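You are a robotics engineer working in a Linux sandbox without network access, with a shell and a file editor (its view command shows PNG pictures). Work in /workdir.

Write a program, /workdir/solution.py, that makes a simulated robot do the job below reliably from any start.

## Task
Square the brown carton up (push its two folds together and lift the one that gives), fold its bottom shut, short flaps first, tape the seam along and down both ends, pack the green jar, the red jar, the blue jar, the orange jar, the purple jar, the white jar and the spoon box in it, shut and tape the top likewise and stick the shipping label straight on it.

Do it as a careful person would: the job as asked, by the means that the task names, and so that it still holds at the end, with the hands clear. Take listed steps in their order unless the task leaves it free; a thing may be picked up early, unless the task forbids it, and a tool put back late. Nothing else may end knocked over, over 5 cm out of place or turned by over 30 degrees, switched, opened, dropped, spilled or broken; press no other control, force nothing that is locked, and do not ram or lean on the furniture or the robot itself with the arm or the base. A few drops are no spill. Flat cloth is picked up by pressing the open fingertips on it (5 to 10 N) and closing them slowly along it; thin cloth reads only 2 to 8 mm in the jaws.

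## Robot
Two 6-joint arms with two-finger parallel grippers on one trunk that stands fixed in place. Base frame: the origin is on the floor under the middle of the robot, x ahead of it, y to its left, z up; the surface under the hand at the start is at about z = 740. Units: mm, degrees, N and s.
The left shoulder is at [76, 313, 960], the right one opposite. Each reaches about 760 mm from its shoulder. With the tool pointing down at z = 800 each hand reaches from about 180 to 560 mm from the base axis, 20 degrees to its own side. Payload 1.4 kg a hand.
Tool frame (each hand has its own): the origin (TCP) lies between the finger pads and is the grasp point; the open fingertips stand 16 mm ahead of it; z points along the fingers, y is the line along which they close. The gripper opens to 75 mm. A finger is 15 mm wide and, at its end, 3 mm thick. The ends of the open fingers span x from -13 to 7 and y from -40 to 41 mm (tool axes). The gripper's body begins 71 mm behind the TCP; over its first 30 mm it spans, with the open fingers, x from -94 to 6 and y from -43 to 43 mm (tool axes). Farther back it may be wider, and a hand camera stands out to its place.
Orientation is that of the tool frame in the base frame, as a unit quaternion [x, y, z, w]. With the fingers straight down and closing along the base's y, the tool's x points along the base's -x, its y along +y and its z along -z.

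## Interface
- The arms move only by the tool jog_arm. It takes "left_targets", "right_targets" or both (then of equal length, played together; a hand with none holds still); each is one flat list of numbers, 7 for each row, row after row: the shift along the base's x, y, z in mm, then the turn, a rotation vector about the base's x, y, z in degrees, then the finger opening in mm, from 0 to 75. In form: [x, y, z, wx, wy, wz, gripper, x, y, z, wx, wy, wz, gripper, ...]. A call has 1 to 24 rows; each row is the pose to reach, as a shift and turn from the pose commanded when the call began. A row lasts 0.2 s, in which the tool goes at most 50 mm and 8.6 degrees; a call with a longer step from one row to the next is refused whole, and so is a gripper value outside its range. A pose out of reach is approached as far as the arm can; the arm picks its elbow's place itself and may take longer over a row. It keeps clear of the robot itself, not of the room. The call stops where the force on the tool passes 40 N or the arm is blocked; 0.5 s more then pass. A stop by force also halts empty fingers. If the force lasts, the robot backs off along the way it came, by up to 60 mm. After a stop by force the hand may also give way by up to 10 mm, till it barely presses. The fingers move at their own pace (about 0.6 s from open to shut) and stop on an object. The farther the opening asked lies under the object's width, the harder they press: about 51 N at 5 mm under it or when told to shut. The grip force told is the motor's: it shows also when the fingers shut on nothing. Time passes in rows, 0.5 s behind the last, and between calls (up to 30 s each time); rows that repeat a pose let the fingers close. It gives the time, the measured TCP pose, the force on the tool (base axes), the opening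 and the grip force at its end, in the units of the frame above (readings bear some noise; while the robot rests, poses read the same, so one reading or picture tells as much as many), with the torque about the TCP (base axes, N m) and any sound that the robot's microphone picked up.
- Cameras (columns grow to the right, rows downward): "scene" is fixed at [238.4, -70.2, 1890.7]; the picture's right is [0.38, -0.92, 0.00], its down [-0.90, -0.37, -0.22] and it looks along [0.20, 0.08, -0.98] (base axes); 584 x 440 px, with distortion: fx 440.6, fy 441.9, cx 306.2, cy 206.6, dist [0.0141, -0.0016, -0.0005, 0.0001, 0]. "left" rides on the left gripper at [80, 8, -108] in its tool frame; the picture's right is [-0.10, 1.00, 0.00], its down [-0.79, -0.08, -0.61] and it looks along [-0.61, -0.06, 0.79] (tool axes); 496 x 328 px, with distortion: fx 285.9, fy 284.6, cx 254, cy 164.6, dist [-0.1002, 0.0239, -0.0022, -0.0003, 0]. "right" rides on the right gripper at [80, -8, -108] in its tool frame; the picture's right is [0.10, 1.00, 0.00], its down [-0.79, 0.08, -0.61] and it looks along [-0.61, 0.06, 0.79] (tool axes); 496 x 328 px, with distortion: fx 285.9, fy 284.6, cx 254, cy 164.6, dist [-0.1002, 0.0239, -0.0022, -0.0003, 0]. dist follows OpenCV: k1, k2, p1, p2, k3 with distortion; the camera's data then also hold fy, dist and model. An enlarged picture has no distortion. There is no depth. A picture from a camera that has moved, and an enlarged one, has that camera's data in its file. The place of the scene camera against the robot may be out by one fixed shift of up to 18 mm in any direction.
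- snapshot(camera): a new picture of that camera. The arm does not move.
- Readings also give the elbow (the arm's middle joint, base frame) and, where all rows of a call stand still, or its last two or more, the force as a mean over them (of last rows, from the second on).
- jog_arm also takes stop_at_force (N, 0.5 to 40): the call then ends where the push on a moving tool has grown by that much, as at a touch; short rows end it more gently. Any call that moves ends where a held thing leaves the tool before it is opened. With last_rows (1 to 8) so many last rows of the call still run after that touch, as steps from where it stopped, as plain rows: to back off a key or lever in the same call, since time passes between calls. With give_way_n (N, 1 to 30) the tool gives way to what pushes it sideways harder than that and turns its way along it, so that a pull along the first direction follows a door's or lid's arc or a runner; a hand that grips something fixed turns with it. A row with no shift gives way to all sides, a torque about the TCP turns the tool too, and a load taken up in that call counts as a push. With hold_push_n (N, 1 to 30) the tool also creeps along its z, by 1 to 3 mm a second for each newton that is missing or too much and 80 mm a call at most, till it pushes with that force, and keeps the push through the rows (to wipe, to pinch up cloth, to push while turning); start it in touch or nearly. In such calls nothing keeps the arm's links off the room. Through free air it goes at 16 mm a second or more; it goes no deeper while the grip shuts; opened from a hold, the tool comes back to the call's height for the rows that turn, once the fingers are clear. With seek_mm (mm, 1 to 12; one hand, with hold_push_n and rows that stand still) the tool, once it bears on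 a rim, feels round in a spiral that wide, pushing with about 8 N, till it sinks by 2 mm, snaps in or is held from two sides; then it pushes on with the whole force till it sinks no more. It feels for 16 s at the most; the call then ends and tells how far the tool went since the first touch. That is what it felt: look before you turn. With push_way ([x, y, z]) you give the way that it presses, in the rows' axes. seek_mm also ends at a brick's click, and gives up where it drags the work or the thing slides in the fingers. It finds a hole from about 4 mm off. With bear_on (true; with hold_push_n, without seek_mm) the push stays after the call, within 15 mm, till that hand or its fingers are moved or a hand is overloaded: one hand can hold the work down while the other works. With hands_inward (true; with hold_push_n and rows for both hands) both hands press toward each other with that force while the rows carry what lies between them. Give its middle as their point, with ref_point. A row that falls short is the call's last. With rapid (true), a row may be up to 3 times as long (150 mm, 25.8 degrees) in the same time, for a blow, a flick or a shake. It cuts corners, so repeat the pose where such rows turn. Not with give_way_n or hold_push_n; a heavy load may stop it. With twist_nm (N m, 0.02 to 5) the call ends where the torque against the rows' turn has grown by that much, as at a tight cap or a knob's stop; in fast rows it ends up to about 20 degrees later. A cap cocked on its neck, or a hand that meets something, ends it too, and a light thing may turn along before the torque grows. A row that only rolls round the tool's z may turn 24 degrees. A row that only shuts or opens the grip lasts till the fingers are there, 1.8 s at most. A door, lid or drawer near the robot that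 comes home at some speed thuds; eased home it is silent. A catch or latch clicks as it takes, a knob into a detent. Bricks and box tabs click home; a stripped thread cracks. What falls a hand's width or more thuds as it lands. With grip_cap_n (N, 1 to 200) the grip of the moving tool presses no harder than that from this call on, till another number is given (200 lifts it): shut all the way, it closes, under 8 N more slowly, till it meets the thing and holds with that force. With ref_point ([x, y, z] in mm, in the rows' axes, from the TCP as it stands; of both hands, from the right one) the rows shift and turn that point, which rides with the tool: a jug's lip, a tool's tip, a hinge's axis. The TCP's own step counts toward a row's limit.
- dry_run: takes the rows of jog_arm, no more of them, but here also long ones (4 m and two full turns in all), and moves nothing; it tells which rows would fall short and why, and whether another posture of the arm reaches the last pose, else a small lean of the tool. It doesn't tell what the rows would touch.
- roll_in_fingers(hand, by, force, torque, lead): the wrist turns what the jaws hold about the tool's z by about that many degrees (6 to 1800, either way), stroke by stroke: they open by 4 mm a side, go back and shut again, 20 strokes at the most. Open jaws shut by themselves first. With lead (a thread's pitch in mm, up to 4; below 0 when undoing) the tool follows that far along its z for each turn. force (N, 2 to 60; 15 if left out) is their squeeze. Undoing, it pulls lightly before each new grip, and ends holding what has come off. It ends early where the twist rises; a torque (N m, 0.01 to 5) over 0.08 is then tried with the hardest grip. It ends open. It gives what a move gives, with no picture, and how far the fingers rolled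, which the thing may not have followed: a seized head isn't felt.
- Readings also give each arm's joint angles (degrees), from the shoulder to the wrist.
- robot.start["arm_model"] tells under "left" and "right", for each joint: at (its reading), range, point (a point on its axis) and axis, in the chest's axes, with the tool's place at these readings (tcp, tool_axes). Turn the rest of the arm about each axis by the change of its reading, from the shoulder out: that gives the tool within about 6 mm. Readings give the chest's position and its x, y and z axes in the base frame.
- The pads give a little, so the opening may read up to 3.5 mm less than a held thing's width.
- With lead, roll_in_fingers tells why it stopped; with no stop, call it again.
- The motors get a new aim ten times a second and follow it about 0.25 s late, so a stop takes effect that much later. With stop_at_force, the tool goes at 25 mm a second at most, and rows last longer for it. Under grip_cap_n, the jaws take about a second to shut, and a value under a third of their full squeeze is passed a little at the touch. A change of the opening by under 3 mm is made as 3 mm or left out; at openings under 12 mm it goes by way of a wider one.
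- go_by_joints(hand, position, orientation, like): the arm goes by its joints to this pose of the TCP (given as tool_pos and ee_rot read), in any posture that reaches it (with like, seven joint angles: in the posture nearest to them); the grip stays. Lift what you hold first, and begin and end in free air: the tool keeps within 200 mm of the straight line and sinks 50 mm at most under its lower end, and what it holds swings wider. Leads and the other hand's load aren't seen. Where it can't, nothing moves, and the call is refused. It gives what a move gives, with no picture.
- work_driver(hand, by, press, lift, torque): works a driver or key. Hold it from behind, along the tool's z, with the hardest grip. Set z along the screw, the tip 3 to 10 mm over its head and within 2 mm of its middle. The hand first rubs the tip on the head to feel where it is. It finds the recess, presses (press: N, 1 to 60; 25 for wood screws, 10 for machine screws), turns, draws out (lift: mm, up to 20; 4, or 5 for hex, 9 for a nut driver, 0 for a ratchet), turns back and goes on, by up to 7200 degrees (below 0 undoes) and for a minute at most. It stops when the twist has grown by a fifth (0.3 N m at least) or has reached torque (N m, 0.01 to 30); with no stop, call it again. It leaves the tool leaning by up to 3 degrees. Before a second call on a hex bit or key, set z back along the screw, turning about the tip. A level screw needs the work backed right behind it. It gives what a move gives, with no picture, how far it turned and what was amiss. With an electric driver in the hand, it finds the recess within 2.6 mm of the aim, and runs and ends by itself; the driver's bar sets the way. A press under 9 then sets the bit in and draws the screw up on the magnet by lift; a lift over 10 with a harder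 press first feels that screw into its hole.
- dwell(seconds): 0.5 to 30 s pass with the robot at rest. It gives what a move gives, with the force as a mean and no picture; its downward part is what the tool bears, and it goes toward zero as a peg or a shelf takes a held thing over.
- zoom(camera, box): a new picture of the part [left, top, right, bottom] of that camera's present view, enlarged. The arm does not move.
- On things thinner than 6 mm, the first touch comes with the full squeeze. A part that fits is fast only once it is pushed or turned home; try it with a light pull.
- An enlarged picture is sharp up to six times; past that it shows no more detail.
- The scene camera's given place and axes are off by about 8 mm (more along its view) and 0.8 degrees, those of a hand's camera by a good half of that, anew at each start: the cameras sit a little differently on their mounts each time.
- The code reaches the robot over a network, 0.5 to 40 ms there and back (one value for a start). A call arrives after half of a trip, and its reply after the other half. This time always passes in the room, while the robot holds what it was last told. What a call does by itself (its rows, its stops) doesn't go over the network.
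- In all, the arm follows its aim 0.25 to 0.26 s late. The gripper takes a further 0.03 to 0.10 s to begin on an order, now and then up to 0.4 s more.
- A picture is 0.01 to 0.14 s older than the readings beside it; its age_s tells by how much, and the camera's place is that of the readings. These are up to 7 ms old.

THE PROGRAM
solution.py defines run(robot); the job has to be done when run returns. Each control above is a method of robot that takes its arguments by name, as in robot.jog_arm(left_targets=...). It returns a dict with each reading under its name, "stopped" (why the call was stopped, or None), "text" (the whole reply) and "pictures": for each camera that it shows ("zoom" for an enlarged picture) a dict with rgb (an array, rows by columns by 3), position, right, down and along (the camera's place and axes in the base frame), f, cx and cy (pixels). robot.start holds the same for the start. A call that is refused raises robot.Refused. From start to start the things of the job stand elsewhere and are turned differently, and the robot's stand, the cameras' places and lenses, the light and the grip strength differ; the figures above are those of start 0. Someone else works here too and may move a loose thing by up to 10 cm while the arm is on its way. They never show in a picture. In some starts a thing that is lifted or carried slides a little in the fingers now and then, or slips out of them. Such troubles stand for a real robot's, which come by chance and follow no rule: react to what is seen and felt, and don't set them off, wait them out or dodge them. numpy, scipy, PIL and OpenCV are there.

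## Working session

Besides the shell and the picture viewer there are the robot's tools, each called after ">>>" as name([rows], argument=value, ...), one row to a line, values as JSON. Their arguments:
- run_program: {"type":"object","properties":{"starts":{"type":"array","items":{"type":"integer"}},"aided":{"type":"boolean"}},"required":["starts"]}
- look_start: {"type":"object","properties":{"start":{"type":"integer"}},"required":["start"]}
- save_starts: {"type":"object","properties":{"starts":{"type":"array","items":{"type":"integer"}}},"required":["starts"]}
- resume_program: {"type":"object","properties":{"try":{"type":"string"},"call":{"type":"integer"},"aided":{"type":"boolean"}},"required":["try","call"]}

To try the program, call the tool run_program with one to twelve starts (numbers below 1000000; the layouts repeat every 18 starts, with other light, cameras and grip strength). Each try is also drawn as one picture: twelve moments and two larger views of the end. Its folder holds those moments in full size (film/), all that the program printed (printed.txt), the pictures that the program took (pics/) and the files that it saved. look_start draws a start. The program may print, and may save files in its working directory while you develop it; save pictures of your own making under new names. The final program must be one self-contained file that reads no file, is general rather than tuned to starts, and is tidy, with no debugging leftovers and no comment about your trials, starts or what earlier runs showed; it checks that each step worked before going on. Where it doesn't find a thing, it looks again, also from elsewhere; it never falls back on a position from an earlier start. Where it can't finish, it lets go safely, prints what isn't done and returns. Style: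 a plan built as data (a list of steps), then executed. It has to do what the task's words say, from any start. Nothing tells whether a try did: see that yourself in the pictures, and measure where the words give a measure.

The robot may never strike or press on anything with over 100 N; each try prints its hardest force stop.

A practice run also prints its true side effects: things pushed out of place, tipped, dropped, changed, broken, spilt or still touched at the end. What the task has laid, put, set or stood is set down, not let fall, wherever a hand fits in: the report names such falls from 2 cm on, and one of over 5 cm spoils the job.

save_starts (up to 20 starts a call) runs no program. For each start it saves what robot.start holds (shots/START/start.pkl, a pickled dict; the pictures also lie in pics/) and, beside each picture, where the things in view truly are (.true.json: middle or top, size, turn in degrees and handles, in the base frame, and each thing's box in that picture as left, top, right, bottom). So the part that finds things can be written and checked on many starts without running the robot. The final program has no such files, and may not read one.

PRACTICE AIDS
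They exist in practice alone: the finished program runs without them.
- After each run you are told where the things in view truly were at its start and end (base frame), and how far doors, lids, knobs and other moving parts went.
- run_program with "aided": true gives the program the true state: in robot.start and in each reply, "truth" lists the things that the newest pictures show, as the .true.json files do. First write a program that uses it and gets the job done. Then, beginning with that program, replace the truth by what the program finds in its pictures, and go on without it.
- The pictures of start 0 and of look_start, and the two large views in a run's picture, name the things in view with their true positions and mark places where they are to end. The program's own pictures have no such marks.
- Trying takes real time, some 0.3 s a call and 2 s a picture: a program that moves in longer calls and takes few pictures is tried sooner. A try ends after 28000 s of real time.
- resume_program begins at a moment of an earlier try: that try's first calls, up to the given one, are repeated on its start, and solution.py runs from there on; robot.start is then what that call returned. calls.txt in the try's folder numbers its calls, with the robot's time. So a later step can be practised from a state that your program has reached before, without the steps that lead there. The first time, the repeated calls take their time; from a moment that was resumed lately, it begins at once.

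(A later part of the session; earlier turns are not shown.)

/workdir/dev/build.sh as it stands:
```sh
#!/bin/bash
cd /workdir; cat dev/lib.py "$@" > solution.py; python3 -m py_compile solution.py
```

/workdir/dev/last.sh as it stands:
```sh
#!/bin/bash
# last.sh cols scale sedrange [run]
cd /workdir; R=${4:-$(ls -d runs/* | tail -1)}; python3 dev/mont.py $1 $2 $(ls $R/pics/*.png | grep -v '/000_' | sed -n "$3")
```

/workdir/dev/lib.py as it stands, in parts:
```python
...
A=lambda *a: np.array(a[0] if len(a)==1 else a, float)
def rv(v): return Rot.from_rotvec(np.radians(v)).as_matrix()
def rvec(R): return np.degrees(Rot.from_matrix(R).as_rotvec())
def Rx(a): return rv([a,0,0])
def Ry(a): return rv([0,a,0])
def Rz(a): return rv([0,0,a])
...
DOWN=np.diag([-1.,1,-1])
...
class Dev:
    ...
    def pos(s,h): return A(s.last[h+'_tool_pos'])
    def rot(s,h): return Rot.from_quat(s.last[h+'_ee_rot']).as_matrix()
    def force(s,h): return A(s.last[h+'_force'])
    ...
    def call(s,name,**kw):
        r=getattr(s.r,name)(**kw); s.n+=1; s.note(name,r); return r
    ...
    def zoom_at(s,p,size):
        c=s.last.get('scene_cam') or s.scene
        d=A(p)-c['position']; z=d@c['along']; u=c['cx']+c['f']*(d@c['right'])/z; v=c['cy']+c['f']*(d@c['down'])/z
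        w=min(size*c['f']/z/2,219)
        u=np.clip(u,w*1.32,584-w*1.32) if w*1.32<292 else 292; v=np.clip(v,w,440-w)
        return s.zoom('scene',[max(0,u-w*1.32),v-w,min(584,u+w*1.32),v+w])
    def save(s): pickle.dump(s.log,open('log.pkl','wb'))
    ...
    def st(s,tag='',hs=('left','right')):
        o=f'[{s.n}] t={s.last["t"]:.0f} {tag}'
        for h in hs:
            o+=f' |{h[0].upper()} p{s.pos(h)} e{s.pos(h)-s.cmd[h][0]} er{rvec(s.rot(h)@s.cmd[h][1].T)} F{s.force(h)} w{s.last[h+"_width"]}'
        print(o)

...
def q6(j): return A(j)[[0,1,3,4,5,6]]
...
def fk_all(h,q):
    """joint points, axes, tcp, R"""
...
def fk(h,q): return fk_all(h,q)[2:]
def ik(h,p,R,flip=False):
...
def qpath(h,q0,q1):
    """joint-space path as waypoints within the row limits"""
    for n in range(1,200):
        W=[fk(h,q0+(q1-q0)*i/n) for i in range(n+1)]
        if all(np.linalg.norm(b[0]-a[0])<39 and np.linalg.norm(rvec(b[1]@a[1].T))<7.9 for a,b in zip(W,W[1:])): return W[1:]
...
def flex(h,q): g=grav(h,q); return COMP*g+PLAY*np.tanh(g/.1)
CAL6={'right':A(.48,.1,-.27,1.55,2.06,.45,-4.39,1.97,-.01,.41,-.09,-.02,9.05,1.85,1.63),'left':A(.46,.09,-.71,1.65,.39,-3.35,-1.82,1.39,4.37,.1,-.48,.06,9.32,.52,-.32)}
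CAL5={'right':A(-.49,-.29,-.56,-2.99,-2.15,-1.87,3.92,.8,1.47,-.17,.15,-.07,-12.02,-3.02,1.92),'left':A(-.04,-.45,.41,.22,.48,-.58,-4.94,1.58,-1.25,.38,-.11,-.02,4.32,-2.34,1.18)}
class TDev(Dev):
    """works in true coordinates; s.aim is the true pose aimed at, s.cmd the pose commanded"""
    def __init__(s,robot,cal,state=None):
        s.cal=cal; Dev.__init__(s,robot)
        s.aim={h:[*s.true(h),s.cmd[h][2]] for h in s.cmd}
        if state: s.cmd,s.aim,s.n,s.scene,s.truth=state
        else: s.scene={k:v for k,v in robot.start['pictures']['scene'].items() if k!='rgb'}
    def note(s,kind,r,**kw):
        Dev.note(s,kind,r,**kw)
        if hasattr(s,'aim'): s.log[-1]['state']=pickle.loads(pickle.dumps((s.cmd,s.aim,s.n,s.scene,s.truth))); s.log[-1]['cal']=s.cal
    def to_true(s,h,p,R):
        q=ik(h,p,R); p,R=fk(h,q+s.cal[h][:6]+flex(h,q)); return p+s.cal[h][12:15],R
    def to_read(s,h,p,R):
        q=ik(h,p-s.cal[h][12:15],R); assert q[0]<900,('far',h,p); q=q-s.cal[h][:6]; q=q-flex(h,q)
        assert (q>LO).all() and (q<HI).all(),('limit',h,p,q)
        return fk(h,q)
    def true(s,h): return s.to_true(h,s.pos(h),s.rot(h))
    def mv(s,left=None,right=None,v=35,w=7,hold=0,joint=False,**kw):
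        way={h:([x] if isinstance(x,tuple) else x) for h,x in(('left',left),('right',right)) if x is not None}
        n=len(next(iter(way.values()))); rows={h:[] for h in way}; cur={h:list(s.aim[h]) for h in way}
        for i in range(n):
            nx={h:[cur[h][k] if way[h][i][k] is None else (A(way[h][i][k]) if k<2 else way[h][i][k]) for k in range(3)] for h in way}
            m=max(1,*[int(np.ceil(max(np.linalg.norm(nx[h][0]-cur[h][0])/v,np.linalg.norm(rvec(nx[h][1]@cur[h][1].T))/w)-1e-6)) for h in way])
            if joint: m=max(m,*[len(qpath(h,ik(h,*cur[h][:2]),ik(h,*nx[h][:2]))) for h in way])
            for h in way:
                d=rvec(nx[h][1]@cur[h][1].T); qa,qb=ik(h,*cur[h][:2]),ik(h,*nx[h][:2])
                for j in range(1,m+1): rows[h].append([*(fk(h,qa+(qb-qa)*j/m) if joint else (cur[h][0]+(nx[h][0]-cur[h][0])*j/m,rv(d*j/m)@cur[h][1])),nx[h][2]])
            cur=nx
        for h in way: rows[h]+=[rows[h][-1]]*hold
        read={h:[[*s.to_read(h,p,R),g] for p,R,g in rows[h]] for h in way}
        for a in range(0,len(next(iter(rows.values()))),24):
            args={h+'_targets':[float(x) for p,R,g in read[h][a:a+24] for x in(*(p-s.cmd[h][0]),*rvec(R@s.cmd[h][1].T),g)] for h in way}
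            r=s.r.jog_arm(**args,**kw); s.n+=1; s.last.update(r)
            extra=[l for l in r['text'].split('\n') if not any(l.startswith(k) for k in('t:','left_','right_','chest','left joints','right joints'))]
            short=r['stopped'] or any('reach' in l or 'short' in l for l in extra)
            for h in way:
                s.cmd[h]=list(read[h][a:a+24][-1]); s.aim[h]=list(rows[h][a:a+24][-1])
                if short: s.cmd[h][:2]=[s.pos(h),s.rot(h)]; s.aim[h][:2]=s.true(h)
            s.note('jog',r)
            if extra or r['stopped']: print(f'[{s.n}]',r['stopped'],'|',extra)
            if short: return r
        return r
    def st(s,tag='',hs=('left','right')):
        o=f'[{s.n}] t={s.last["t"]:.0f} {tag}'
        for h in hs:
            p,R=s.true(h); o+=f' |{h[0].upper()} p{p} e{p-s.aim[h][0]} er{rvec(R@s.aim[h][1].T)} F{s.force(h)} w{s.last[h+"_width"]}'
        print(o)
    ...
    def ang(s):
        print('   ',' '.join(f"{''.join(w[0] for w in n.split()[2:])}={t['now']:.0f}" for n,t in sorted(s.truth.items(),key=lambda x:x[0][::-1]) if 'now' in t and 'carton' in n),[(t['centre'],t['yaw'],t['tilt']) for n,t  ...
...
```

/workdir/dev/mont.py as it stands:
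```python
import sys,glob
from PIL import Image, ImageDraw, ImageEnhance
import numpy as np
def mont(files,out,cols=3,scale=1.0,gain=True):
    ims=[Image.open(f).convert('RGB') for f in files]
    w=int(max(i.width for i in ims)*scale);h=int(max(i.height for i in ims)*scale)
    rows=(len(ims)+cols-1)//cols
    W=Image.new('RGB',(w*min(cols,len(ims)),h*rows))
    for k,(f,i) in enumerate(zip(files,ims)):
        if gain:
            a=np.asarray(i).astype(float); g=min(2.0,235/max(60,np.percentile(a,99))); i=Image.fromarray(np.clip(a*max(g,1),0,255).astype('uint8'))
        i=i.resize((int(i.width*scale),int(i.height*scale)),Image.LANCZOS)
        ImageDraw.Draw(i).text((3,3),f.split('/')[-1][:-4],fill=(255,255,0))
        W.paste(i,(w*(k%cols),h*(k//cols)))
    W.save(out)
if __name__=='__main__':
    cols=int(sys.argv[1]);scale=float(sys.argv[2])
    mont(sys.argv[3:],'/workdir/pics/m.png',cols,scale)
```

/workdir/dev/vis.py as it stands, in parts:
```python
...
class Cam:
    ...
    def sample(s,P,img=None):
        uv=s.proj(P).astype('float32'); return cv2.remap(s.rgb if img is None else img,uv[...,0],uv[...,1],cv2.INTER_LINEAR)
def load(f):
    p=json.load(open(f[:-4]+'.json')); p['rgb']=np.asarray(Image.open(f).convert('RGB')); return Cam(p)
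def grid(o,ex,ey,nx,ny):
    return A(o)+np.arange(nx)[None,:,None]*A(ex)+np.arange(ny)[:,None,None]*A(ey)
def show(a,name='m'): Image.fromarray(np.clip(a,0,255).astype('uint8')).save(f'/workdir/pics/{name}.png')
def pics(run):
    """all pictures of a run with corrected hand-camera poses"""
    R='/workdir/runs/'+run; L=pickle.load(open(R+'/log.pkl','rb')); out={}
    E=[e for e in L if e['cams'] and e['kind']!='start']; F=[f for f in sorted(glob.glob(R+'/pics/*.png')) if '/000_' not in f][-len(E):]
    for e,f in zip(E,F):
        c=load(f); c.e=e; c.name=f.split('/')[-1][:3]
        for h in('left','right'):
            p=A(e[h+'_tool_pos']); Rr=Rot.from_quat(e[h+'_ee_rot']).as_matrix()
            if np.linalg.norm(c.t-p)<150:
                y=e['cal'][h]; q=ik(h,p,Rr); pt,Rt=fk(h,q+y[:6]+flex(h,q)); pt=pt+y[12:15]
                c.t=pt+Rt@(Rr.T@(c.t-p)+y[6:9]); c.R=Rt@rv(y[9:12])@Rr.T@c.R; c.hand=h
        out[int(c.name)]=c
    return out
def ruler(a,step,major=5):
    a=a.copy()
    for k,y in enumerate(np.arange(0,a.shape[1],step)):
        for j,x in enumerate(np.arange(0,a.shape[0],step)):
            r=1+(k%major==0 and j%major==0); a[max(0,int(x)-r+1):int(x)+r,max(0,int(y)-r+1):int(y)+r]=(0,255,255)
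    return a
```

View /workdir/pics/m.png

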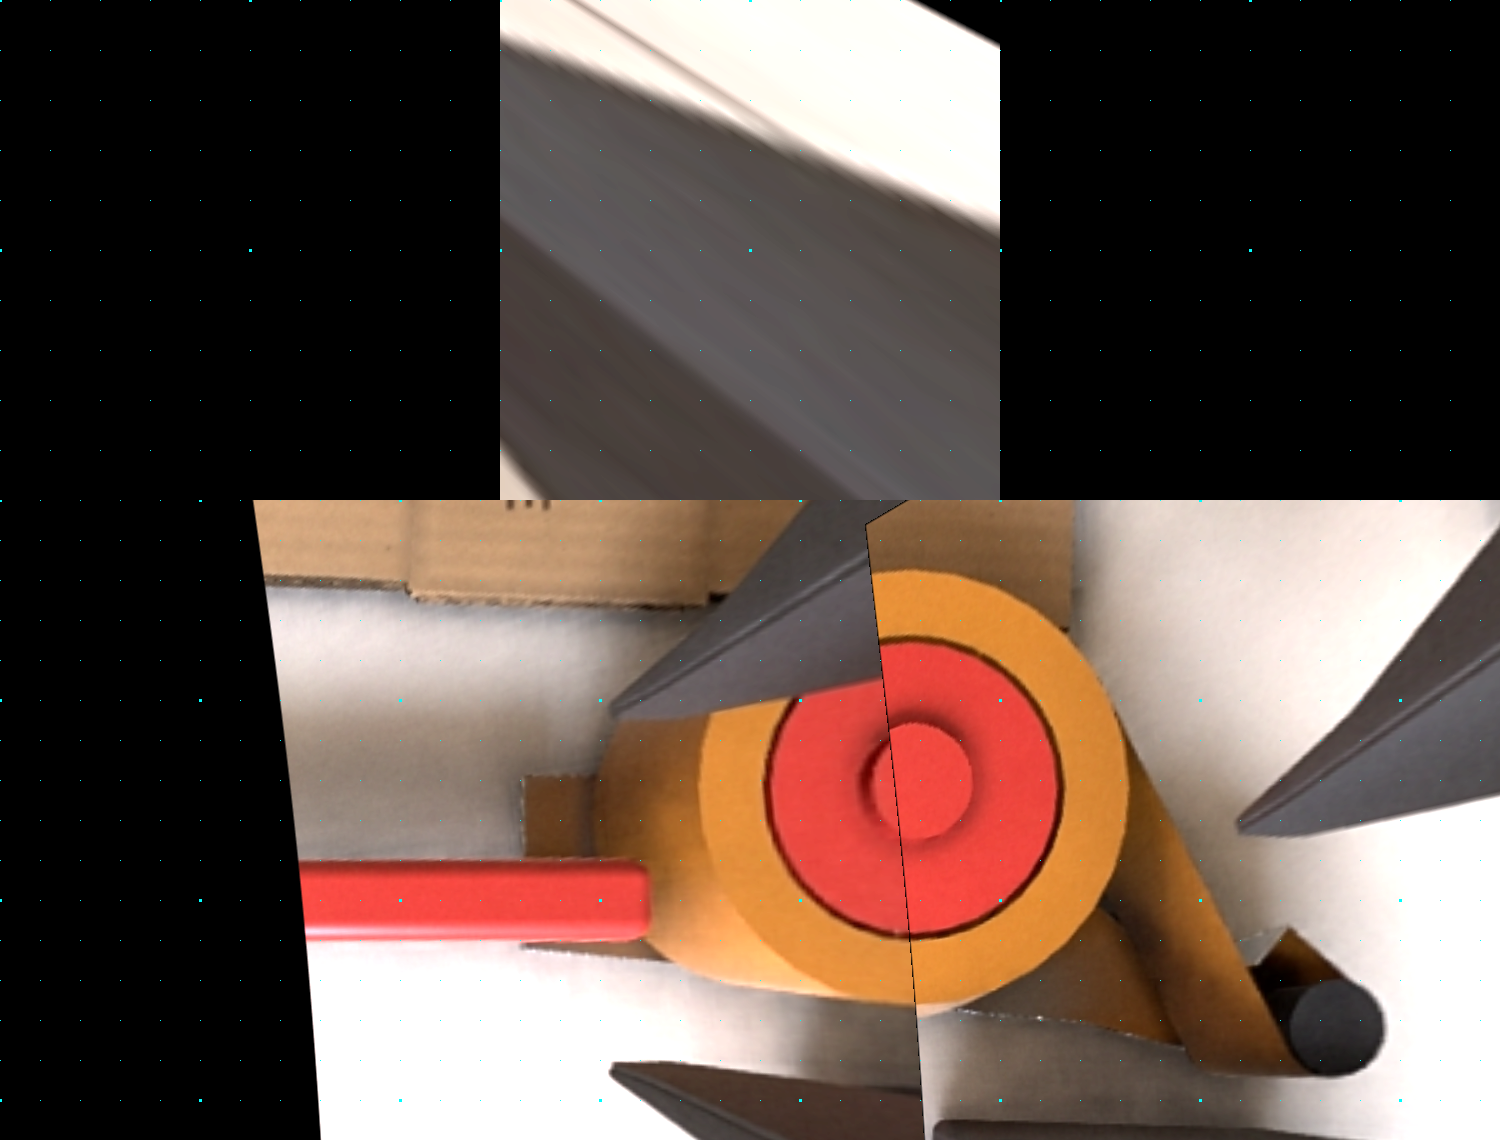

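```bash
cd /workdir; cat > dev/t4.py <<'EOF'
from vis import *
C=pics('006_start6'); Rg=Rz(2); O=A(314,-352,0)
for k in(3,4,6,7): print(k,C[k].t,C[k].e['n'],C[k].e['right_tool_pos'],C[k].R[:,2],C[k].f,C[k].c)
print(open('runs/006_start6/calls.txt').read()[:200])
EOF
python3 dev/t4.py; ls runs/006_start6/pics | tr '\n' ' '
```

```text
3 [ 424.5 -390.   968.4] 3 [499.1, -386.5, 862.9] [ 0.6  0.1 -0.8] 285.9 [254.  164.6]
4 [ 424.5 -390.   968.4] 4 [499.1, -386.5, 862.9] [ 0.6  0.1 -0.8] 550.4 [256.1 333.1]
6 [157.3 -51.3 718. ] 6 [549.3, -388.8, 843.6] [-0.6  0.7  0.5] 285.9 [254.  164.6]
7 [157.2 -51.2 718.1] 7 [549.3, -388.8, 843.6] [-0.6  0.7  0.5] 550.4 [256.1 333.1]
1 2.8 s jog_arm
2 3.9 s jog_arm
3 3.9 s snapshot
4 3.9 s zoom
5 4.8 s jog_arm
6 4.8 s snapshot
7 4.8 s zoom
8 4.8 s zoom
9 6.6 s jog_arm
10 6.6 s snapshot
11 8.4 s jog_arm
12 8.4 s snapshot
13 8.4 s z
000_left.json 000_left.png 000_right.json 000_right.png 000_scene.json 000_scene.png 003_right.json 003_right.png 004_zoom.json 004_zoom.png 006_right.json 006_right.png 007_zoom.json 007_zoom.png 008_zoom.json 008_zoom.png 011_right.json 011_right.png 013_right.json 013_right.png 014_zoom.json 014_zoom.png 018_zoom.json 018_zoom.png 019_right.json 019_right.png 023_zoom.json 023_zoom.png 024_right.json 024_right.png 
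```

```bash
cd /workdir; python3 - <<'EOF'
import re
s=open('dev/vis.py').read()
s=s.replace("q=ik(h,p,Rr); pt,Rt","q=q6(e[h+'_joint angles']); pt,Rt")
open('dev/vis.py','w').write(s)
s=open('dev/lib.py').read()
s=s.replace("    def true(s,h): return s.to_true(h,s.pos(h),s.rot(h))","""    def true(s,h):
        q=q6(s.last[h+'_joint angles']); p,R=fk(h,q+s.cal[h][:6]+flex(h,q)); return p+s.cal[h][12:15]+s.pos(h)-fk(h,q)[0],R""")
open('dev/lib.py','w').write(s)
EOF
cat > dev/t4.py <<'EOF'
from vis import *
C=pics('006_start6'); Rg=Rz(2); O=A(314,-352,0)
def view(c,x0,y0,z,s,nx,ny): return ruler(c.sample(grid(O+Rg@A(x0,y0,z),Rg@A(s,0,0),Rg@A(0,-s,0),nx,ny))*1.6,10/s)
a=np.hstack([view(C[k],170,50,z,.2,500,500) for k,z in((7,793),(7,770),(7,745))])
b=np.hstack([view(C[k],170,50,z,.2,500,500) for k,z in((4,793),(4,770),(4,745))])
show(np.vstack([a,b]))
EOF
python3 dev/t4.py
```

```text
(no output)
```

View /workdir/pics/m.png

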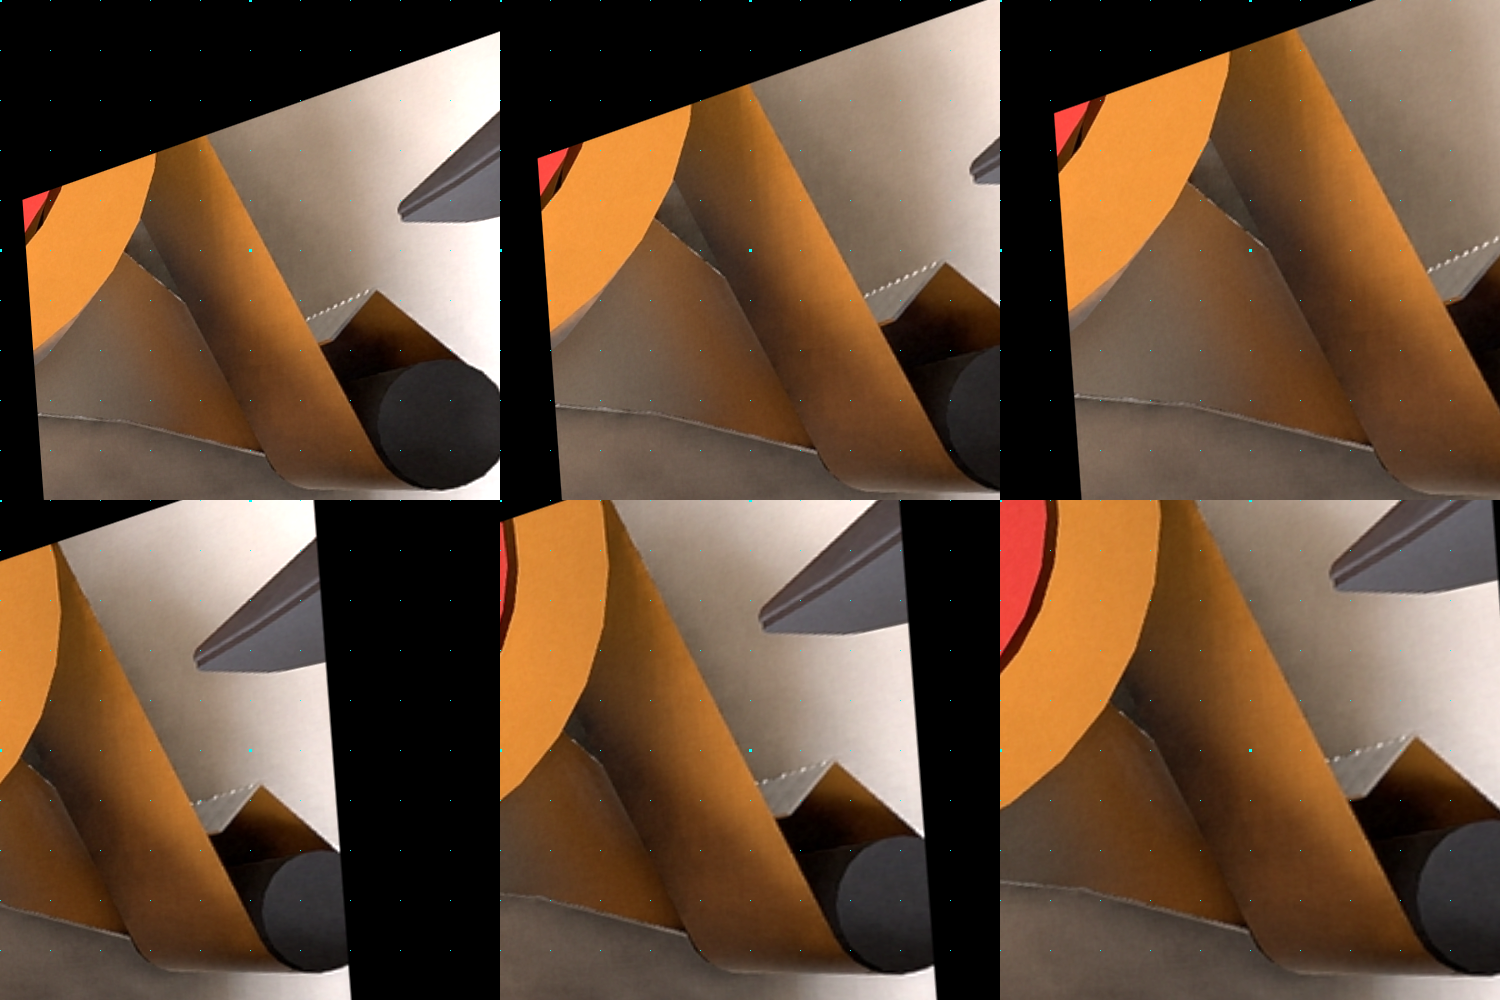

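```bash
cd /workdir; cat > dev/t5.py <<'EOF'
from vis import *
L=pickle.load(open('runs/006_start6/log.pkl','rb'))
for e in L[2:10]:
    q=q6(e['right_joint angles']); p,R=fk('right',q); Rm=Rot.from_quat(e['right_ee_rot']).as_matrix()
    print(e['n'],e['kind'],e['t'],q,p,e['right_tool_pos'],rvec(Rm@DOWN.T),rvec(R@DOWN.T),'cmd',e['cmd']['right'][0],rvec(e['cmd']['right'][1]@DOWN.T),ik('right',*e['cmd']['right'][:2]),[c['age_s'] for c in e['cams'].values()])
EOF
python3 dev/t5.py
```

```text
2 jog 3.9 [-10.8  52.5  54.9  70.3  88.2 -10.9] [ 499.1 -386.9  862.7] [499.1, -386.5, 862.9] [ 1.4 -2.6  0.1] [ 1.3 -2.6  0.1] cmd [ 499.3 -386.4  862.6] [ 1.6 -2.7  0. ] [-10.8  52.5  54.9  70.2  87.9 -10.8] []
3 snapshot 3.9 [-10.8  52.5  54.9  70.3  88.2 -10.9] [ 499.1 -386.9  862.7] [499.1, -386.5, 862.9] [ 1.4 -2.6  0.1] [ 1.3 -2.6  0.1] cmd [ 499.3 -386.4  862.6] [ 1.6 -2.7  0. ] [-10.8  52.5  54.9  70.2  87.9 -10.8] [0.09]
4 zoom 3.9 [-10.8  52.5  54.9  70.3  88.2 -10.9] [ 499.1 -386.9  862.7] [499.1, -386.5, 862.9] [ 1.4 -2.6  0.1] [ 1.3 -2.6  0.1] cmd [ 499.3 -386.4  862.6] [ 1.6 -2.7  0. ] [-10.8  52.5  54.9  70.2  87.9 -10.8] [0.09]
5 jog 4.8 [-10.   74.2  16.9  84.   88.1 -10.2] [ 549.6 -388.6  843.9] [549.3, -388.8, 843.6] [ 1.1 -5.   0.2] [ 1.  -5.2  0.3] cmd [ 539.5 -386.6  843.6] [ 1.6 -2.7  0. ] [-10.1  74.4  16.8  86.4  87.9 -10. ] []
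6 snapshot 4.8 [-10.   74.2  16.9  84.   88.1 -10.2] [ 549.6 -388.6  843.9] [549.3, -388.8, 843.6] [ 1.1 -5.   0.2] [ 1.  -5.2  0.3] cmd [ 539.5 -386.6  843.6] [ 1.6 -2.7  0. ] [-10.1  74.4  16.8  86.4  87.9 -10. ] [0.088]
7 zoom 4.8 [-10.   74.2  16.9  84.   88.1 -10.2] [ 549.6 -388.6  843.9] [549.3, -388.8, 843.6] [ 1.1 -5.   0.2] [ 1.  -5.2  0.3] cmd [ 539.5 -386.6  843.6] [ 1.6 -2.7  0. ] [-10.1  74.4  16.8  86.4  87.9 -10. ] [0.098]
8 zoom 4.8 [-10.   74.2  16.9  84.   88.1 -10.2] [ 549.6 -388.6  843.9] [549.3, -388.8, 843.6] [ 1.1 -5.   0.2] [ 1.  -5.2  0.3] cmd [ 539.5 -386.6  843.6] [ 1.6 -2.7  0. ] [-10.1  74.4  16.8  86.4  87.9 -10. ] [0.077]
9 jog 6.6 [ -9.5  17.2 113.2  47.7  88.1 -11.1] [ 343.9 -350.5  857.3] [343.4, -350.5, 857.4] [ 1.5 -2.2  1.6] [ 1.5 -2.2  1.6] cmd [ 343.  -350.8  858.3] [ 1.7 -2.4  2. ] [ -9.6  16.8 113.5  47.7  87.9 -11.6] []
```

```bash
cd /workdir
cat >> dev/lib.py <<'EOF'
def tip(p,R,g=0): return (A(p)-R[:,2]*16,R,g)
EOF
cat > dev/e4.py <<'EOF'
def run(robot):
    d=TDev(robot,CAL6)
    try:
        C=A(373,-70,0); RL=Ry(-15)@DOWN; RR=Rx(22)@Ry(-20)@DOWN
        L=C+[0,190,743]; R0=C+[-25,-192,742.5]
        d.mv(left=tip(L+[0,6,110],RL),right=tip(R0+[0,-3,110],RR),joint=True)
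        d.mv(left=tip(L+[0,6,0],RL),right=tip(R0+[0,-3,0],RR),v=20,hold=2); d.st('down'); d.zoom_at(C+[0,-100,780],300)
        d.mv(left=tip(L+[0,-10,0],RL),right=tip(R0+[0,14,0],RR),v=5,hold=2); d.st('push'); d.ang()
        H=C+[-25,-35,743.5]
        for a in(6,12,20,30,40,50,60):
            r=np.radians(a); P=H+[0,-146*np.cos(r)+6,146*np.sin(r)-6]
            d.mv(right=tip(P,RR),v=8,hold=1); d.st(str(a)); d.ang()
            if a in(12,30,60): d.zoom_at(C+[0,0,800],420)
        d.mv(right=tip(P+[0,-70,30],RR),v=8,hold=3); d.st('off'); d.ang(); d.zoom_at(C+[0,0,800],420)
        d.call('dwell',seconds=5); d.ang()
    finally: d.save()
EOF
dev/build.sh dev/e4.py
```

```text
(no output)
```

>>> run_program(starts=[6], aided=true)

```text
start 6: the program ran to its end; ended at 24 s after 17 calls; force stops 0; side effects: none; picture: runs/007_start6/film.png
truly, at the start (base frame, mm): brown carton middle [373.0, 5.0, 742.0], turned -90.0 degrees; green jar middle [244.0, 161.0, 768.0], turned 162.0 degrees; brown carton inside top [333.0, 5.0, 818.0], turned -90.0 degrees; red jar middle [242.0, 236.0, 768.0], turned 97.0 degrees; blue jar middle [449.0, 180.0, 768.0], turned 134.0 degrees; orange jar middle [317.0, 239.0, 768.0], turned -89.0 degrees; purple jar middle [575.0, 93.0, 768.0], turned -171.0 degrees; white jar middle [446.0, 279.0, 768.0], turned -28.0 degrees; spoon box middle [600.0, 204.0, 756.0], turned 100.0 degrees; shipping label middle [483.0, -465.0, 815.0], turned -90.0 degrees; brown carton front bottom flap middle [289.0, 5.0, 742.0], turned to 0.0 degrees (shut 90.0, open 0.0); brown carton left bottom flap middle [293.0, 40.0, 748.0], turned to 0.0 degrees (shut 90.0, open 0.0); brown carton back bottom flap middle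 [289.0, -145.0, 751.0], turned to 0.0 degrees (shut 90.0, open 0.0); brown carton left wall middle [373.0, 40.0, 748.0], turned to 2.0 degrees (shut 90.0, open 0.0); brown carton back wall middle [373.0, -145.0, 751.0], turned to 178.0 degrees (shut 90.0, open 0.0); brown carton right bottom flap middle [293.0, -180.0, 744.0], turned to -0.0 degrees (shut 90.0, open 0.0)
truly, at the end (base frame, mm): brown carton middle [372.0, 0.0, 742.0], turned -90.0 degrees; green jar middle [242.0, 166.0, 768.0], turned 161.0 degrees; brown carton inside top [332.0, 0.0, 819.0], turned -90.0 degrees; red jar middle [242.0, 236.0, 768.0], turned 97.0 degrees; blue jar middle [449.0, 180.0, 768.0], turned 134.0 degrees; orange jar middle [317.0, 239.0, 768.0], turned -89.0 degrees; purple jar middle [575.0, 93.0, 768.0], turned -171.0 degrees; white jar middle [446.0, 279.0, 768.0], turned -28.0 degrees; spoon box middle [600.0, 204.0, 756.0], turned 100.0 degrees; shipping label middle [483.0, -465.0, 815.0], turned -90.0 degrees; brown carton left wall middle [372.0, 35.0, 748.0], turned to 2.0 degrees (shut 90.0, open 0.0); brown carton left bottom flap middle [292.0, 35.0, 748.0], turned to 0.2 degrees (shut 90.0, open 0.0); brown carton left top flap middle [452.0, 36.0, 748.0], turned to 0.1 degrees (shut 90.0, open 0.0); brown carton front bottom flap middle [288.0, 0.0, 742.0], turned to 0.0 degrees (shut 90.0, open 0.0); brown carton front top flap middle [456.0, 0.0, 742.0], turned to -0.1 degrees (shut 90.0, open 0.0); brown carton right wall middle [372.0, -185.0, 744.0], turned to 2.0 degrees (shut 90.0, open 0.0)
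truly, parts that move: brown carton front bottom flap turns from 90 (shut) to 0 (open) degrees: 0 at the start, 0 to 0 on the way, 0 at the end; brown carton left bottom flap turns from 90 (shut) to 0 (open) degrees: 0 at the start, 0 to 0.2 on the way, 0.2 at the end; brown carton back bottom flap turns from 90 (shut) to 0 (open) degrees: 0 at the start, 0 to 0 on the way, 0 at the end; brown carton left wall turns from 90 (shut) to 0 (open) degrees: 2 at the start, 2 to 2 on the way, 2 at the end; brown carton back wall turns from 90 (shut) to 0 (open) degrees: 178 at the start, 178 to 178 on the way, 178 at the end; brown carton right bottom flap turns from 90 (shut) to 0 (open) degrees: -0 at the start, -0 to -0 on the way, -0 at the end; brown carton right wall turns from 90 (shut) to 0 (open) degrees: 2 at the start, 2 to 2 on the way, 2 at the end; brown carton left top flap turns from 90 (shut) to 0 (open) degrees: 0 at the start, 0 to 0.1 on the way, 0.1 at the end
0.3 1.5 0.5] er[ 0.  -0.1 -0.2] F[-0.5  1.1  0.6] w0.0 |R p[ 341.  -267.2  755.6] e[ -1.5 -13.5  -0.9] er[-3.7  0.4 -0.3] F[ -7.5 -13.4  26.4] w0.0
    bw=178 lw=2 rw=2 bbf=0 lbf=0 rbf=-0 fbf=0 ltf=0 [([373.0, 1.0, 742.0], -90.0, 0)]
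[5] t=7 6 |L p[369.1 115.4 759. ] e[0.3 5.4 0.5] er[ 1.3 -0.2  0. ] F[-0.2  2.5  1.8] w0.0 |R p[ 341.4 -259.6  762.3] e[-1.2 -9.8 -4.4] er[-3.3  0.3 -0.3] F[-0.4 -3.2 -1.5] w0.0
    bw=178 lw=2 rw=2 bbf=0 lbf=0 rbf=-0 fbf=0 ltf=0 [([373.0, 6.0, 743.0], -90.0, 1)]
[6] t=8 12 |L p[368.9 117.5 758.6] e[0.1 7.5 0.2] er[ 1.7 -0.2  0. ] F[-0.5  3.7  0.5] w0.0 |R p[ 342.5 -257.   777.1] e[-0.1 -9.6 -4.7] er[-3.2  0.  -0.2] F[ 0.8 -3.9 -0.9] w0.0
    bw=178 lw=2 rw=2 bbf=0 lbf=0 rbf=-0 fbf=0 ltf=0 [([374.0, 8.0, 747.0], -90.0, 3)]
[8] t=10 20 |L p[368.9 119.5 758.9] e[0.1 9.5 0.5] er[ 2.4 -0.2 -0.1] F[-0.2  3.3  1.8] w0.0 |R p[ 342.1 -252.3  796.9] e[ -0.5 -10.5  -4.4] er[-3.8 -0.  -0.2] F[ 0.1 -4.4 -0.4] w0.0
    bw=178 lw=2 rw=2 bbf=0 lbf=0 rbf=-0 fbf=0 ltf=0 [([374.0, 11.0, 753.0], -90.0, 6)]
[9] t=11 30 |L p[368.3 123.6 758.7] e[-0.6 13.6  0.2] er[ 3.5 -0.2 -0.1] F[0.8 4.1 1.9] w0.0 |R p[ 342.5 -244.5  819.5] e[ -0.1 -13.4  -4.9] er[-4.4 -0.3 -0.3] F[-0.1 -5.7 -0.3] w0.0
    bw=178 lw=2 rw=2 bbf=0 lbf=0 rbf=-0 fbf=0 ltf=0 [([373.0, 16.0, 760.0], -90.0, 10)]
[11] t=13 40 |L p[366.1 129.9 758.7] e[-2.8 19.9  0.2] er[ 5.2  0.2 -0.3] F[0.3 6.5 0.9] w0.0 |R p[ 342.4 -232.7  838.9] e[ -0.1 -16.2  -6.4] er[-5.6 -0.2 -0.5] F[ 0.1 -6.5  0.9] w0.0
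    bw=178 lw=2 rw=2 bbf=0 lbf=0 rbf=-0 fbf=0 ltf=0 [([372.0, 24.0, 766.0], -90.0, 13)]
[12] t=14 50 |L p[364.8 136.1 758.9] e[-4.1 26.1  0.5] er[ 6.9  0.5 -0.4] F[ 1.3  8.4 -0.2] w0.0 |R p[ 342.2 -220.4  855.3] e[ -0.3 -21.9  -8. ] er[-7.  -0.3 -0.6] F[-0.2 -8.7  1.1] w0.0
    bw=178 lw=2 rw=2 bbf=0 lbf=0 rbf=-0 fbf=0 ltf=0 [([371.0, 33.0, 771.0], -89.0, 15)]
[13] t=16 60 |L p[362.3 143.9 758.7] e[-6.6 33.9  0.3] er[ 8.8  0.7 -0.6] F[ 1.6 10.5 -0.3] w0.0 |R p[ 342.  -206.6  867.9] e[ -0.5 -29.   -9.9] er[-9.  -0.4 -1.1] F[  0.  -11.5   2.4] w0.0
    bw=178 lw=2 rw=2 bbf=0 lbf=0 rbf=-0 fbf=0 ltf=0 [([369.0, 43.0, 774.0], -89.0, 17)]
[15] t=19 off |L p[367.8 112.9 758.4] e[-1.   2.9 -0.1] er[ 0.4  0.3 -0.4] F[-0.2  0.9 -0.1] w0.0 |R p[ 341.7 -247.5  907.4] e[-0.8  0.1 -0.4] er[-0.   0.2 -0.4] F[ 0.2 -0.2 -1.3] w0.0
    bw=178 lw=2 rw=2 bbf=0 lbf=0 rbf=-0 fbf=0 ltf=0 ftf=-0 [([372.0, 0.0, 742.0], -90.0, 0)]
    bw=178 lw=2 rw=2 bbf=0 lbf=0 rbf=-0 fbf=0 ltf=0 ftf=-0 [([372.0, 0.0, 742.0], -90.0, 0)]
```

```bash
cd /workdir; dev/last.sh 3 0.8 '1,6p'
```

```text
(no output)
```

View /workdir/pics/m.png

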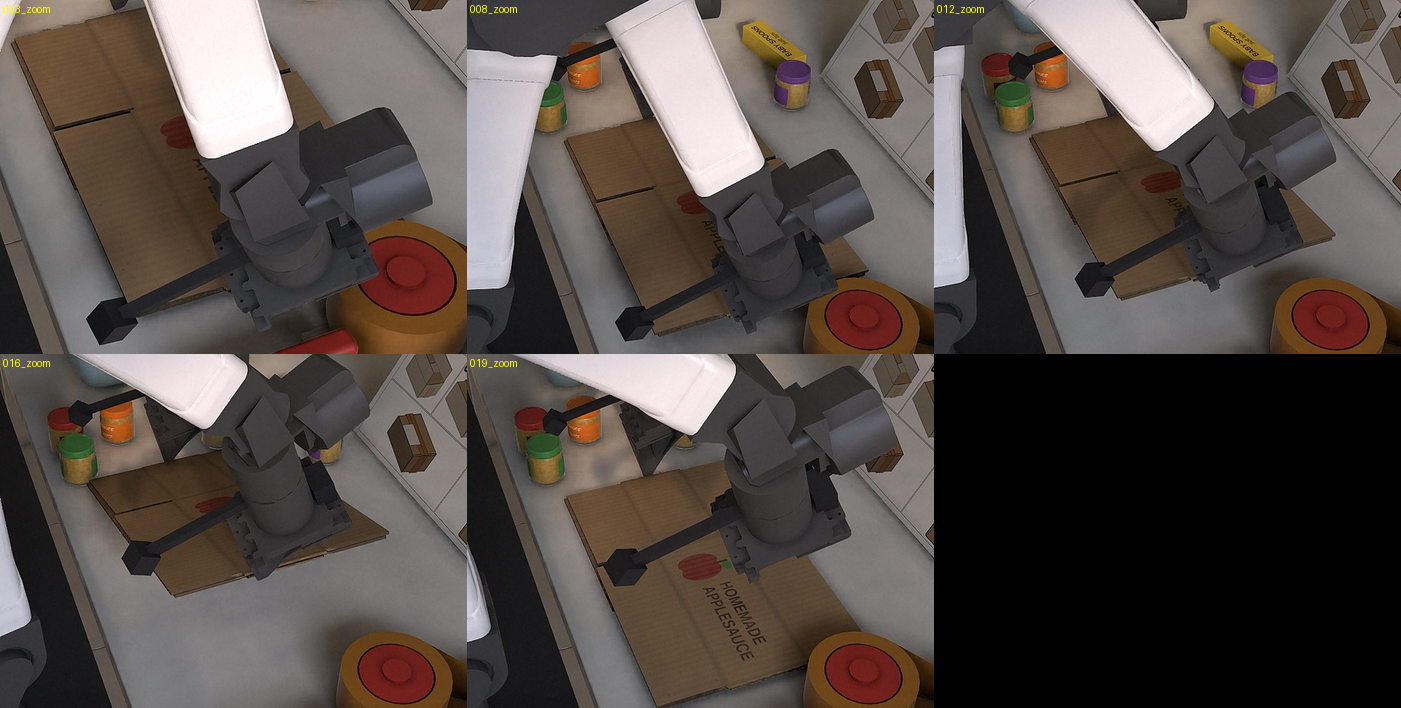

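```bash
cd /workdir; cat > dev/t5.py <<'EOF'
from vis import *
np.set_printoptions(precision=2)
X=[];Y=[]
for run in('005_start5','005_start6','006_start6','007_start6'):
  for e in pickle.load(open(f'runs/{run}/log.pkl','rb')):
    if e['kind']!='jog': continue
    for h in('left','right'):
        q=q6(e[h+'_joint angles']); qc=ik(h,*e['cmd'][h][:2]); P,Ax,p,R=fk_all(h,q)
        if qc[2]<25 or qc[0]>900: continue
        F=A(e[h+'_force']);T=A(e[h+'_torque']); tau=A([Ax[j]@(T+np.cross((p-P[j])/1000,F)) for j in range(6)])
        X.append(q-qc);Y.append(tau)
        if run[:3] in('006','007') and np.linalg.norm(F)>2.4: print(run[:3],e['n'],h[0],'dq',q-qc,'tau',tau)
X=A(X);Y=A(Y); print('kp',np.degrees((X*Y).sum(0)/(X*X).sum(0))); print('free dq rms',X[:200].std(0),X[:200].mean(0))
EOF
python3 dev/t5.py
```

```text
006 2 r dq [ 0.04  0.01 -0.03  0.06  0.28 -0.09] tau [ 0.04  0.62  1.16  0.94 -0.01  0.05]
006 15 r dq [0.11 0.38 0.37 0.5  0.28 0.38] tau [0.17 1.5  1.01 0.05 0.01 0.01]
006 18 r dq [ 0.01 -0.02  0.56  0.63  0.29 -0.12] tau [0.01 1.78 1.61 0.23 0.09 0.03]
006 19 r dq [ 0.2   0.07  0.18  4.55  0.38 -0.35] tau [ 0.14  0.91  1.16  0.62 -0.06 -0.04]
007 2 r dq [-0.03 -0.23  0.4  -0.28  0.1   0.06] tau [-0.33 -0.75 -0.52 -0.13  0.01 -0.01]
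007 4 r dq [-0.66 -0.8  -0.2   1.68  3.38 -1.66] tau [-3.44 -5.38 -1.46  0.43  0.65 -0.2 ]
007 5 l dq [-0.25 -0.19  0.19  0.45  1.12 -0.46] tau [-0.74 -0.36  0.22  0.27  0.38 -0.1 ]
007 5 r dq [-0.1   0.11  0.08  0.21  3.19 -1.02] tau [-0.88  0.41  0.33  0.1   0.66 -0.19]
007 6 l dq [-0.25 -0.19  0.19  0.65  1.52 -0.56] tau [-1.03  0.3   0.9   0.56  0.5  -0.18]
007 6 r dq [-0.13  0.36  0.01 -0.14  3.01 -1.15] tau [-1.12  0.05 -0.28 -0.19  0.71 -0.2 ]
007 8 l dq [-0.25 -0.19  0.19  0.95  2.02 -0.76] tau [-1.02 -0.23  0.45  0.43  0.47 -0.1 ]
007 8 r dq [-0.08  0.09  0.1   0.1   3.57 -1.3 ] tau [-1.23  0.06 -0.03 -0.05  0.76 -0.22]
007 9 l dq [-0.35 -0.19  0.19  1.55  2.92 -1.06] tau [-1.43 -0.33  0.27  0.34  0.7  -0.16]
007 9 r dq [-0.16 -0.08  0.14  0.21  4.2  -1.58] tau [-1.6   0.08  0.1   0.03  1.   -0.28]
007 11 l dq [-0.45 -0.19  0.19  2.65  4.12 -1.56] tau [-2.03  0.36  1.2   0.79  1.04 -0.31]
007 11 r dq [-0.   -0.01  0.29  0.39  5.37 -1.77] tau [-1.8  -0.2  -0.11  0.02  1.08 -0.33]
007 12 l dq [-0.55 -0.09  0.29  3.55  5.32 -2.06] tau [-2.78  0.78  1.48  0.86  1.39 -0.36]
007 12 r dq [-0.35  0.01  0.25  1.03  6.5  -2.59] tau [-2.44 -0.14  0.19  0.25  1.45 -0.4 ]
007 13 l dq [-0.65 -0.09  0.29  4.65  6.82 -2.56] tau [-3.4   0.97  1.85  1.06  1.71 -0.49]
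007 13 r dq [-0.54 -0.05  0.25  1.94  8.43 -3.15] tau [-3.2  -0.45  0.12  0.38  1.82 -0.55]
kp [100.78  23.85  14.58   9.73  12.76   8.57]
free dq rms [0.11 0.18 0.27 0.22 0.19 0.21] [ 0.05 -0.05  0.07 -0.04  0.05  0.03]
```

```bash
cd /workdir; python3 - <<'EOF'
s=open('dev/lib.py').read()
s=s.replace("""        s.aim={h:[*s.true(h),s.cmd[h][2]] for h in s.cmd}
        if state: s.cmd,s.aim,s.n,s.scene,s.truth=state""","""        s.aim={h:[*s.true(h),s.cmd[h][2],np.zeros(3)] for h in s.cmd}; s.x={'load':{},'point':{h:A(0,0,14) for h in s.cmd}}
        if state: s.cmd,s.aim,s.n,s.scene,s.truth,s.x=state""")
s=s.replace("s.n,s.scene,s.truth)))","s.n,s.scene,s.truth,s.x)))")
s=s.replace("""    def to_read(s,h,p,R):
        q=ik(h,p-s.cal[h][12:15],R); assert q[0]<900,('far',h,p); q=q-s.cal[h][:6]; q=q-flex(h,q)
""","""    def bend(s,h,q,F):
        P,X,p,R=fk_all(h,q); tau=np.einsum('ij,ij->i',X,np.cross(p+R@s.x['point'][h]-P,F))
        if h in s.x['load']: w,c=s.x['load'][h]; tau+=np.einsum('ij,ij->i',X,np.cross(p+R@A(c)-P,[0,0,w]))
        return np.degrees(tau/1000/KP)
    def felt(s,h):
        q=q6(s.last[h+'_joint angles']); dq=ik(h,*s.cmd[h][:2])-q-s.bend(h,q,np.zeros(3))
        J=A([s.bend(h,q,f)-s.bend(h,q,0*f) for f in np.eye(3)]).T
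        return np.linalg.lstsq(J,dq,rcond=None)[0]
    def to_read(s,h,p,R,F):
        q=ik(h,p-s.cal[h][12:15],R); assert q[0]<900,('far',h,p); b=s.bend(h,q,F); q=q-s.cal[h][:6]; q=q-flex(h,q)+b
""")
s=s.replace("class TDev(Dev):","KP=A(300,330,250,12,12,10)\nclass TDev(Dev):")
old=s[s.index("    def mv(s,"):s.index("        for a in range(0,len(next(iter(rows.values()))),24):\n            args={h+'_targets':[float(x) for p,R,g in read")]
new='''    def mv(s,left=None,right=None,v=35,w=7,df=3,hold=0,joint=False,**kw):
        way={h:[tuple(y)+(None,)*(4-len(y)) for y in([x] if isinstance(x,tuple) else x)] for h,x in(('left',left),('right',right)) if x is not None}
        n=len(next(iter(way.values()))); rows={h:[] for h in way}; cur={h:list(s.aim[h]) for h in way}
        for i in range(n):
            nx={h:[cur[h][k] if way[h][i][k] is None else (A(way[h][i][k]) if k!=2 else way[h][i][k]) for k in range(4)] for h in way}
            m=max(1,*[int(np.ceil(max(np.linalg.norm(nx[h][0]-cur[h][0])/v,np.linalg.norm(rvec(nx[h][1]@cur[h][1].T))/w,np.linalg.norm(nx[h][3]-cur[h][3])/df)-1e-6)) for h in way])
            if joint: m=max(m,*[len(qpath(h,ik(h,*cur[h][:2]),ik(h,*nx[h][:2]))) for h in way])
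            for h in way:
                d=rvec(nx[h][1]@cur[h][1].T); qa,qb=ik(h,*cur[h][:2]),ik(h,*nx[h][:2])
                for j in range(1,m+1): rows[h].append([*(fk(h,qa+(qb-qa)*j/m) if joint else (cur[h][0]+(nx[h][0]-cur[h][0])*j/m,rv(d*j/m)@cur[h][1])),nx[h][2],cur[h][3]+(nx[h][3]-cur[h][3])*j/m])
            cur=nx
        for h in way: rows[h]+=[rows[h][-1]]*hold
        read={h:[[*s.to_read(h,p,R,F),g] for p,R,g,F in rows[h]] for h in way}
'''
s=s.replace(old,new)
s=s.replace("s.aim[h][:2]=s.true(h)\n","s.aim[h][:2]=s.true(h); s.aim[h][3]=np.zeros(3)\n")
s=s.replace("""o+=f' |{h[0].upper()} p{p} e{p-s.aim[h][0]} er{rvec(R@s.aim[h][1].T)} F{s.force(h)} w{s.last[h+"_width"]}'""","""c=s.x['point'][h]; o+=f' |{h[0].upper()} p{(p+R@c).round()} e{(p+R@c-s.aim[h][0]-s.aim[h][1]@c).round()} F{s.felt(h)} w{s.last[h+"_width"]:.0f}'.replace('. ',' ').replace('.]',']').replace('  ',' ')""")
s=s.replace("def tip(p,R,g=0): return (A(p)-R[:,2]*16,R,g)","def tip(p,R,g=0,F=None): return (A(p)-R[:,2]*16,R,g,F)")
open('dev/lib.py','w').write(s)
EOF
cat > dev/e4.py <<'EOF'
def run(robot):
    d=TDev(robot,CAL6)
    try:
        C=A(373,-70,0); RL=Rx(-15)@Ry(-15)@DOWN; RR=Rx(15)@Ry(-25)@DOWN
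        L=C+[0,189,743.5]; R0=C+[-15,-189,745]
        d.mv(left=tip(L+[0,6,110],RL),right=tip(R0+[0,-4,110],RR),joint=True)
        d.mv(left=tip(L+[0,6,0],RL),right=tip(R0+[0,-4,0],RR),v=20,hold=2); d.st('down')
        for f in(5,10,15,20,25,30):
            d.mv(left=tip(L,RL,0,[0,-f,0]),right=tip(R0+[0,0,3*(f>5)],RR,0,[0,f,0.4*(f>5)]),v=5,hold=2); d.st(f'f{f}'); d.ang()
            if d.truth['brown carton left wall']['now']>4: break
        d.zoom_at(C+[0,0,800],420)
    finally: d.save()
EOF
dev/build.sh dev/e4.py
```

```text
(no output)
```

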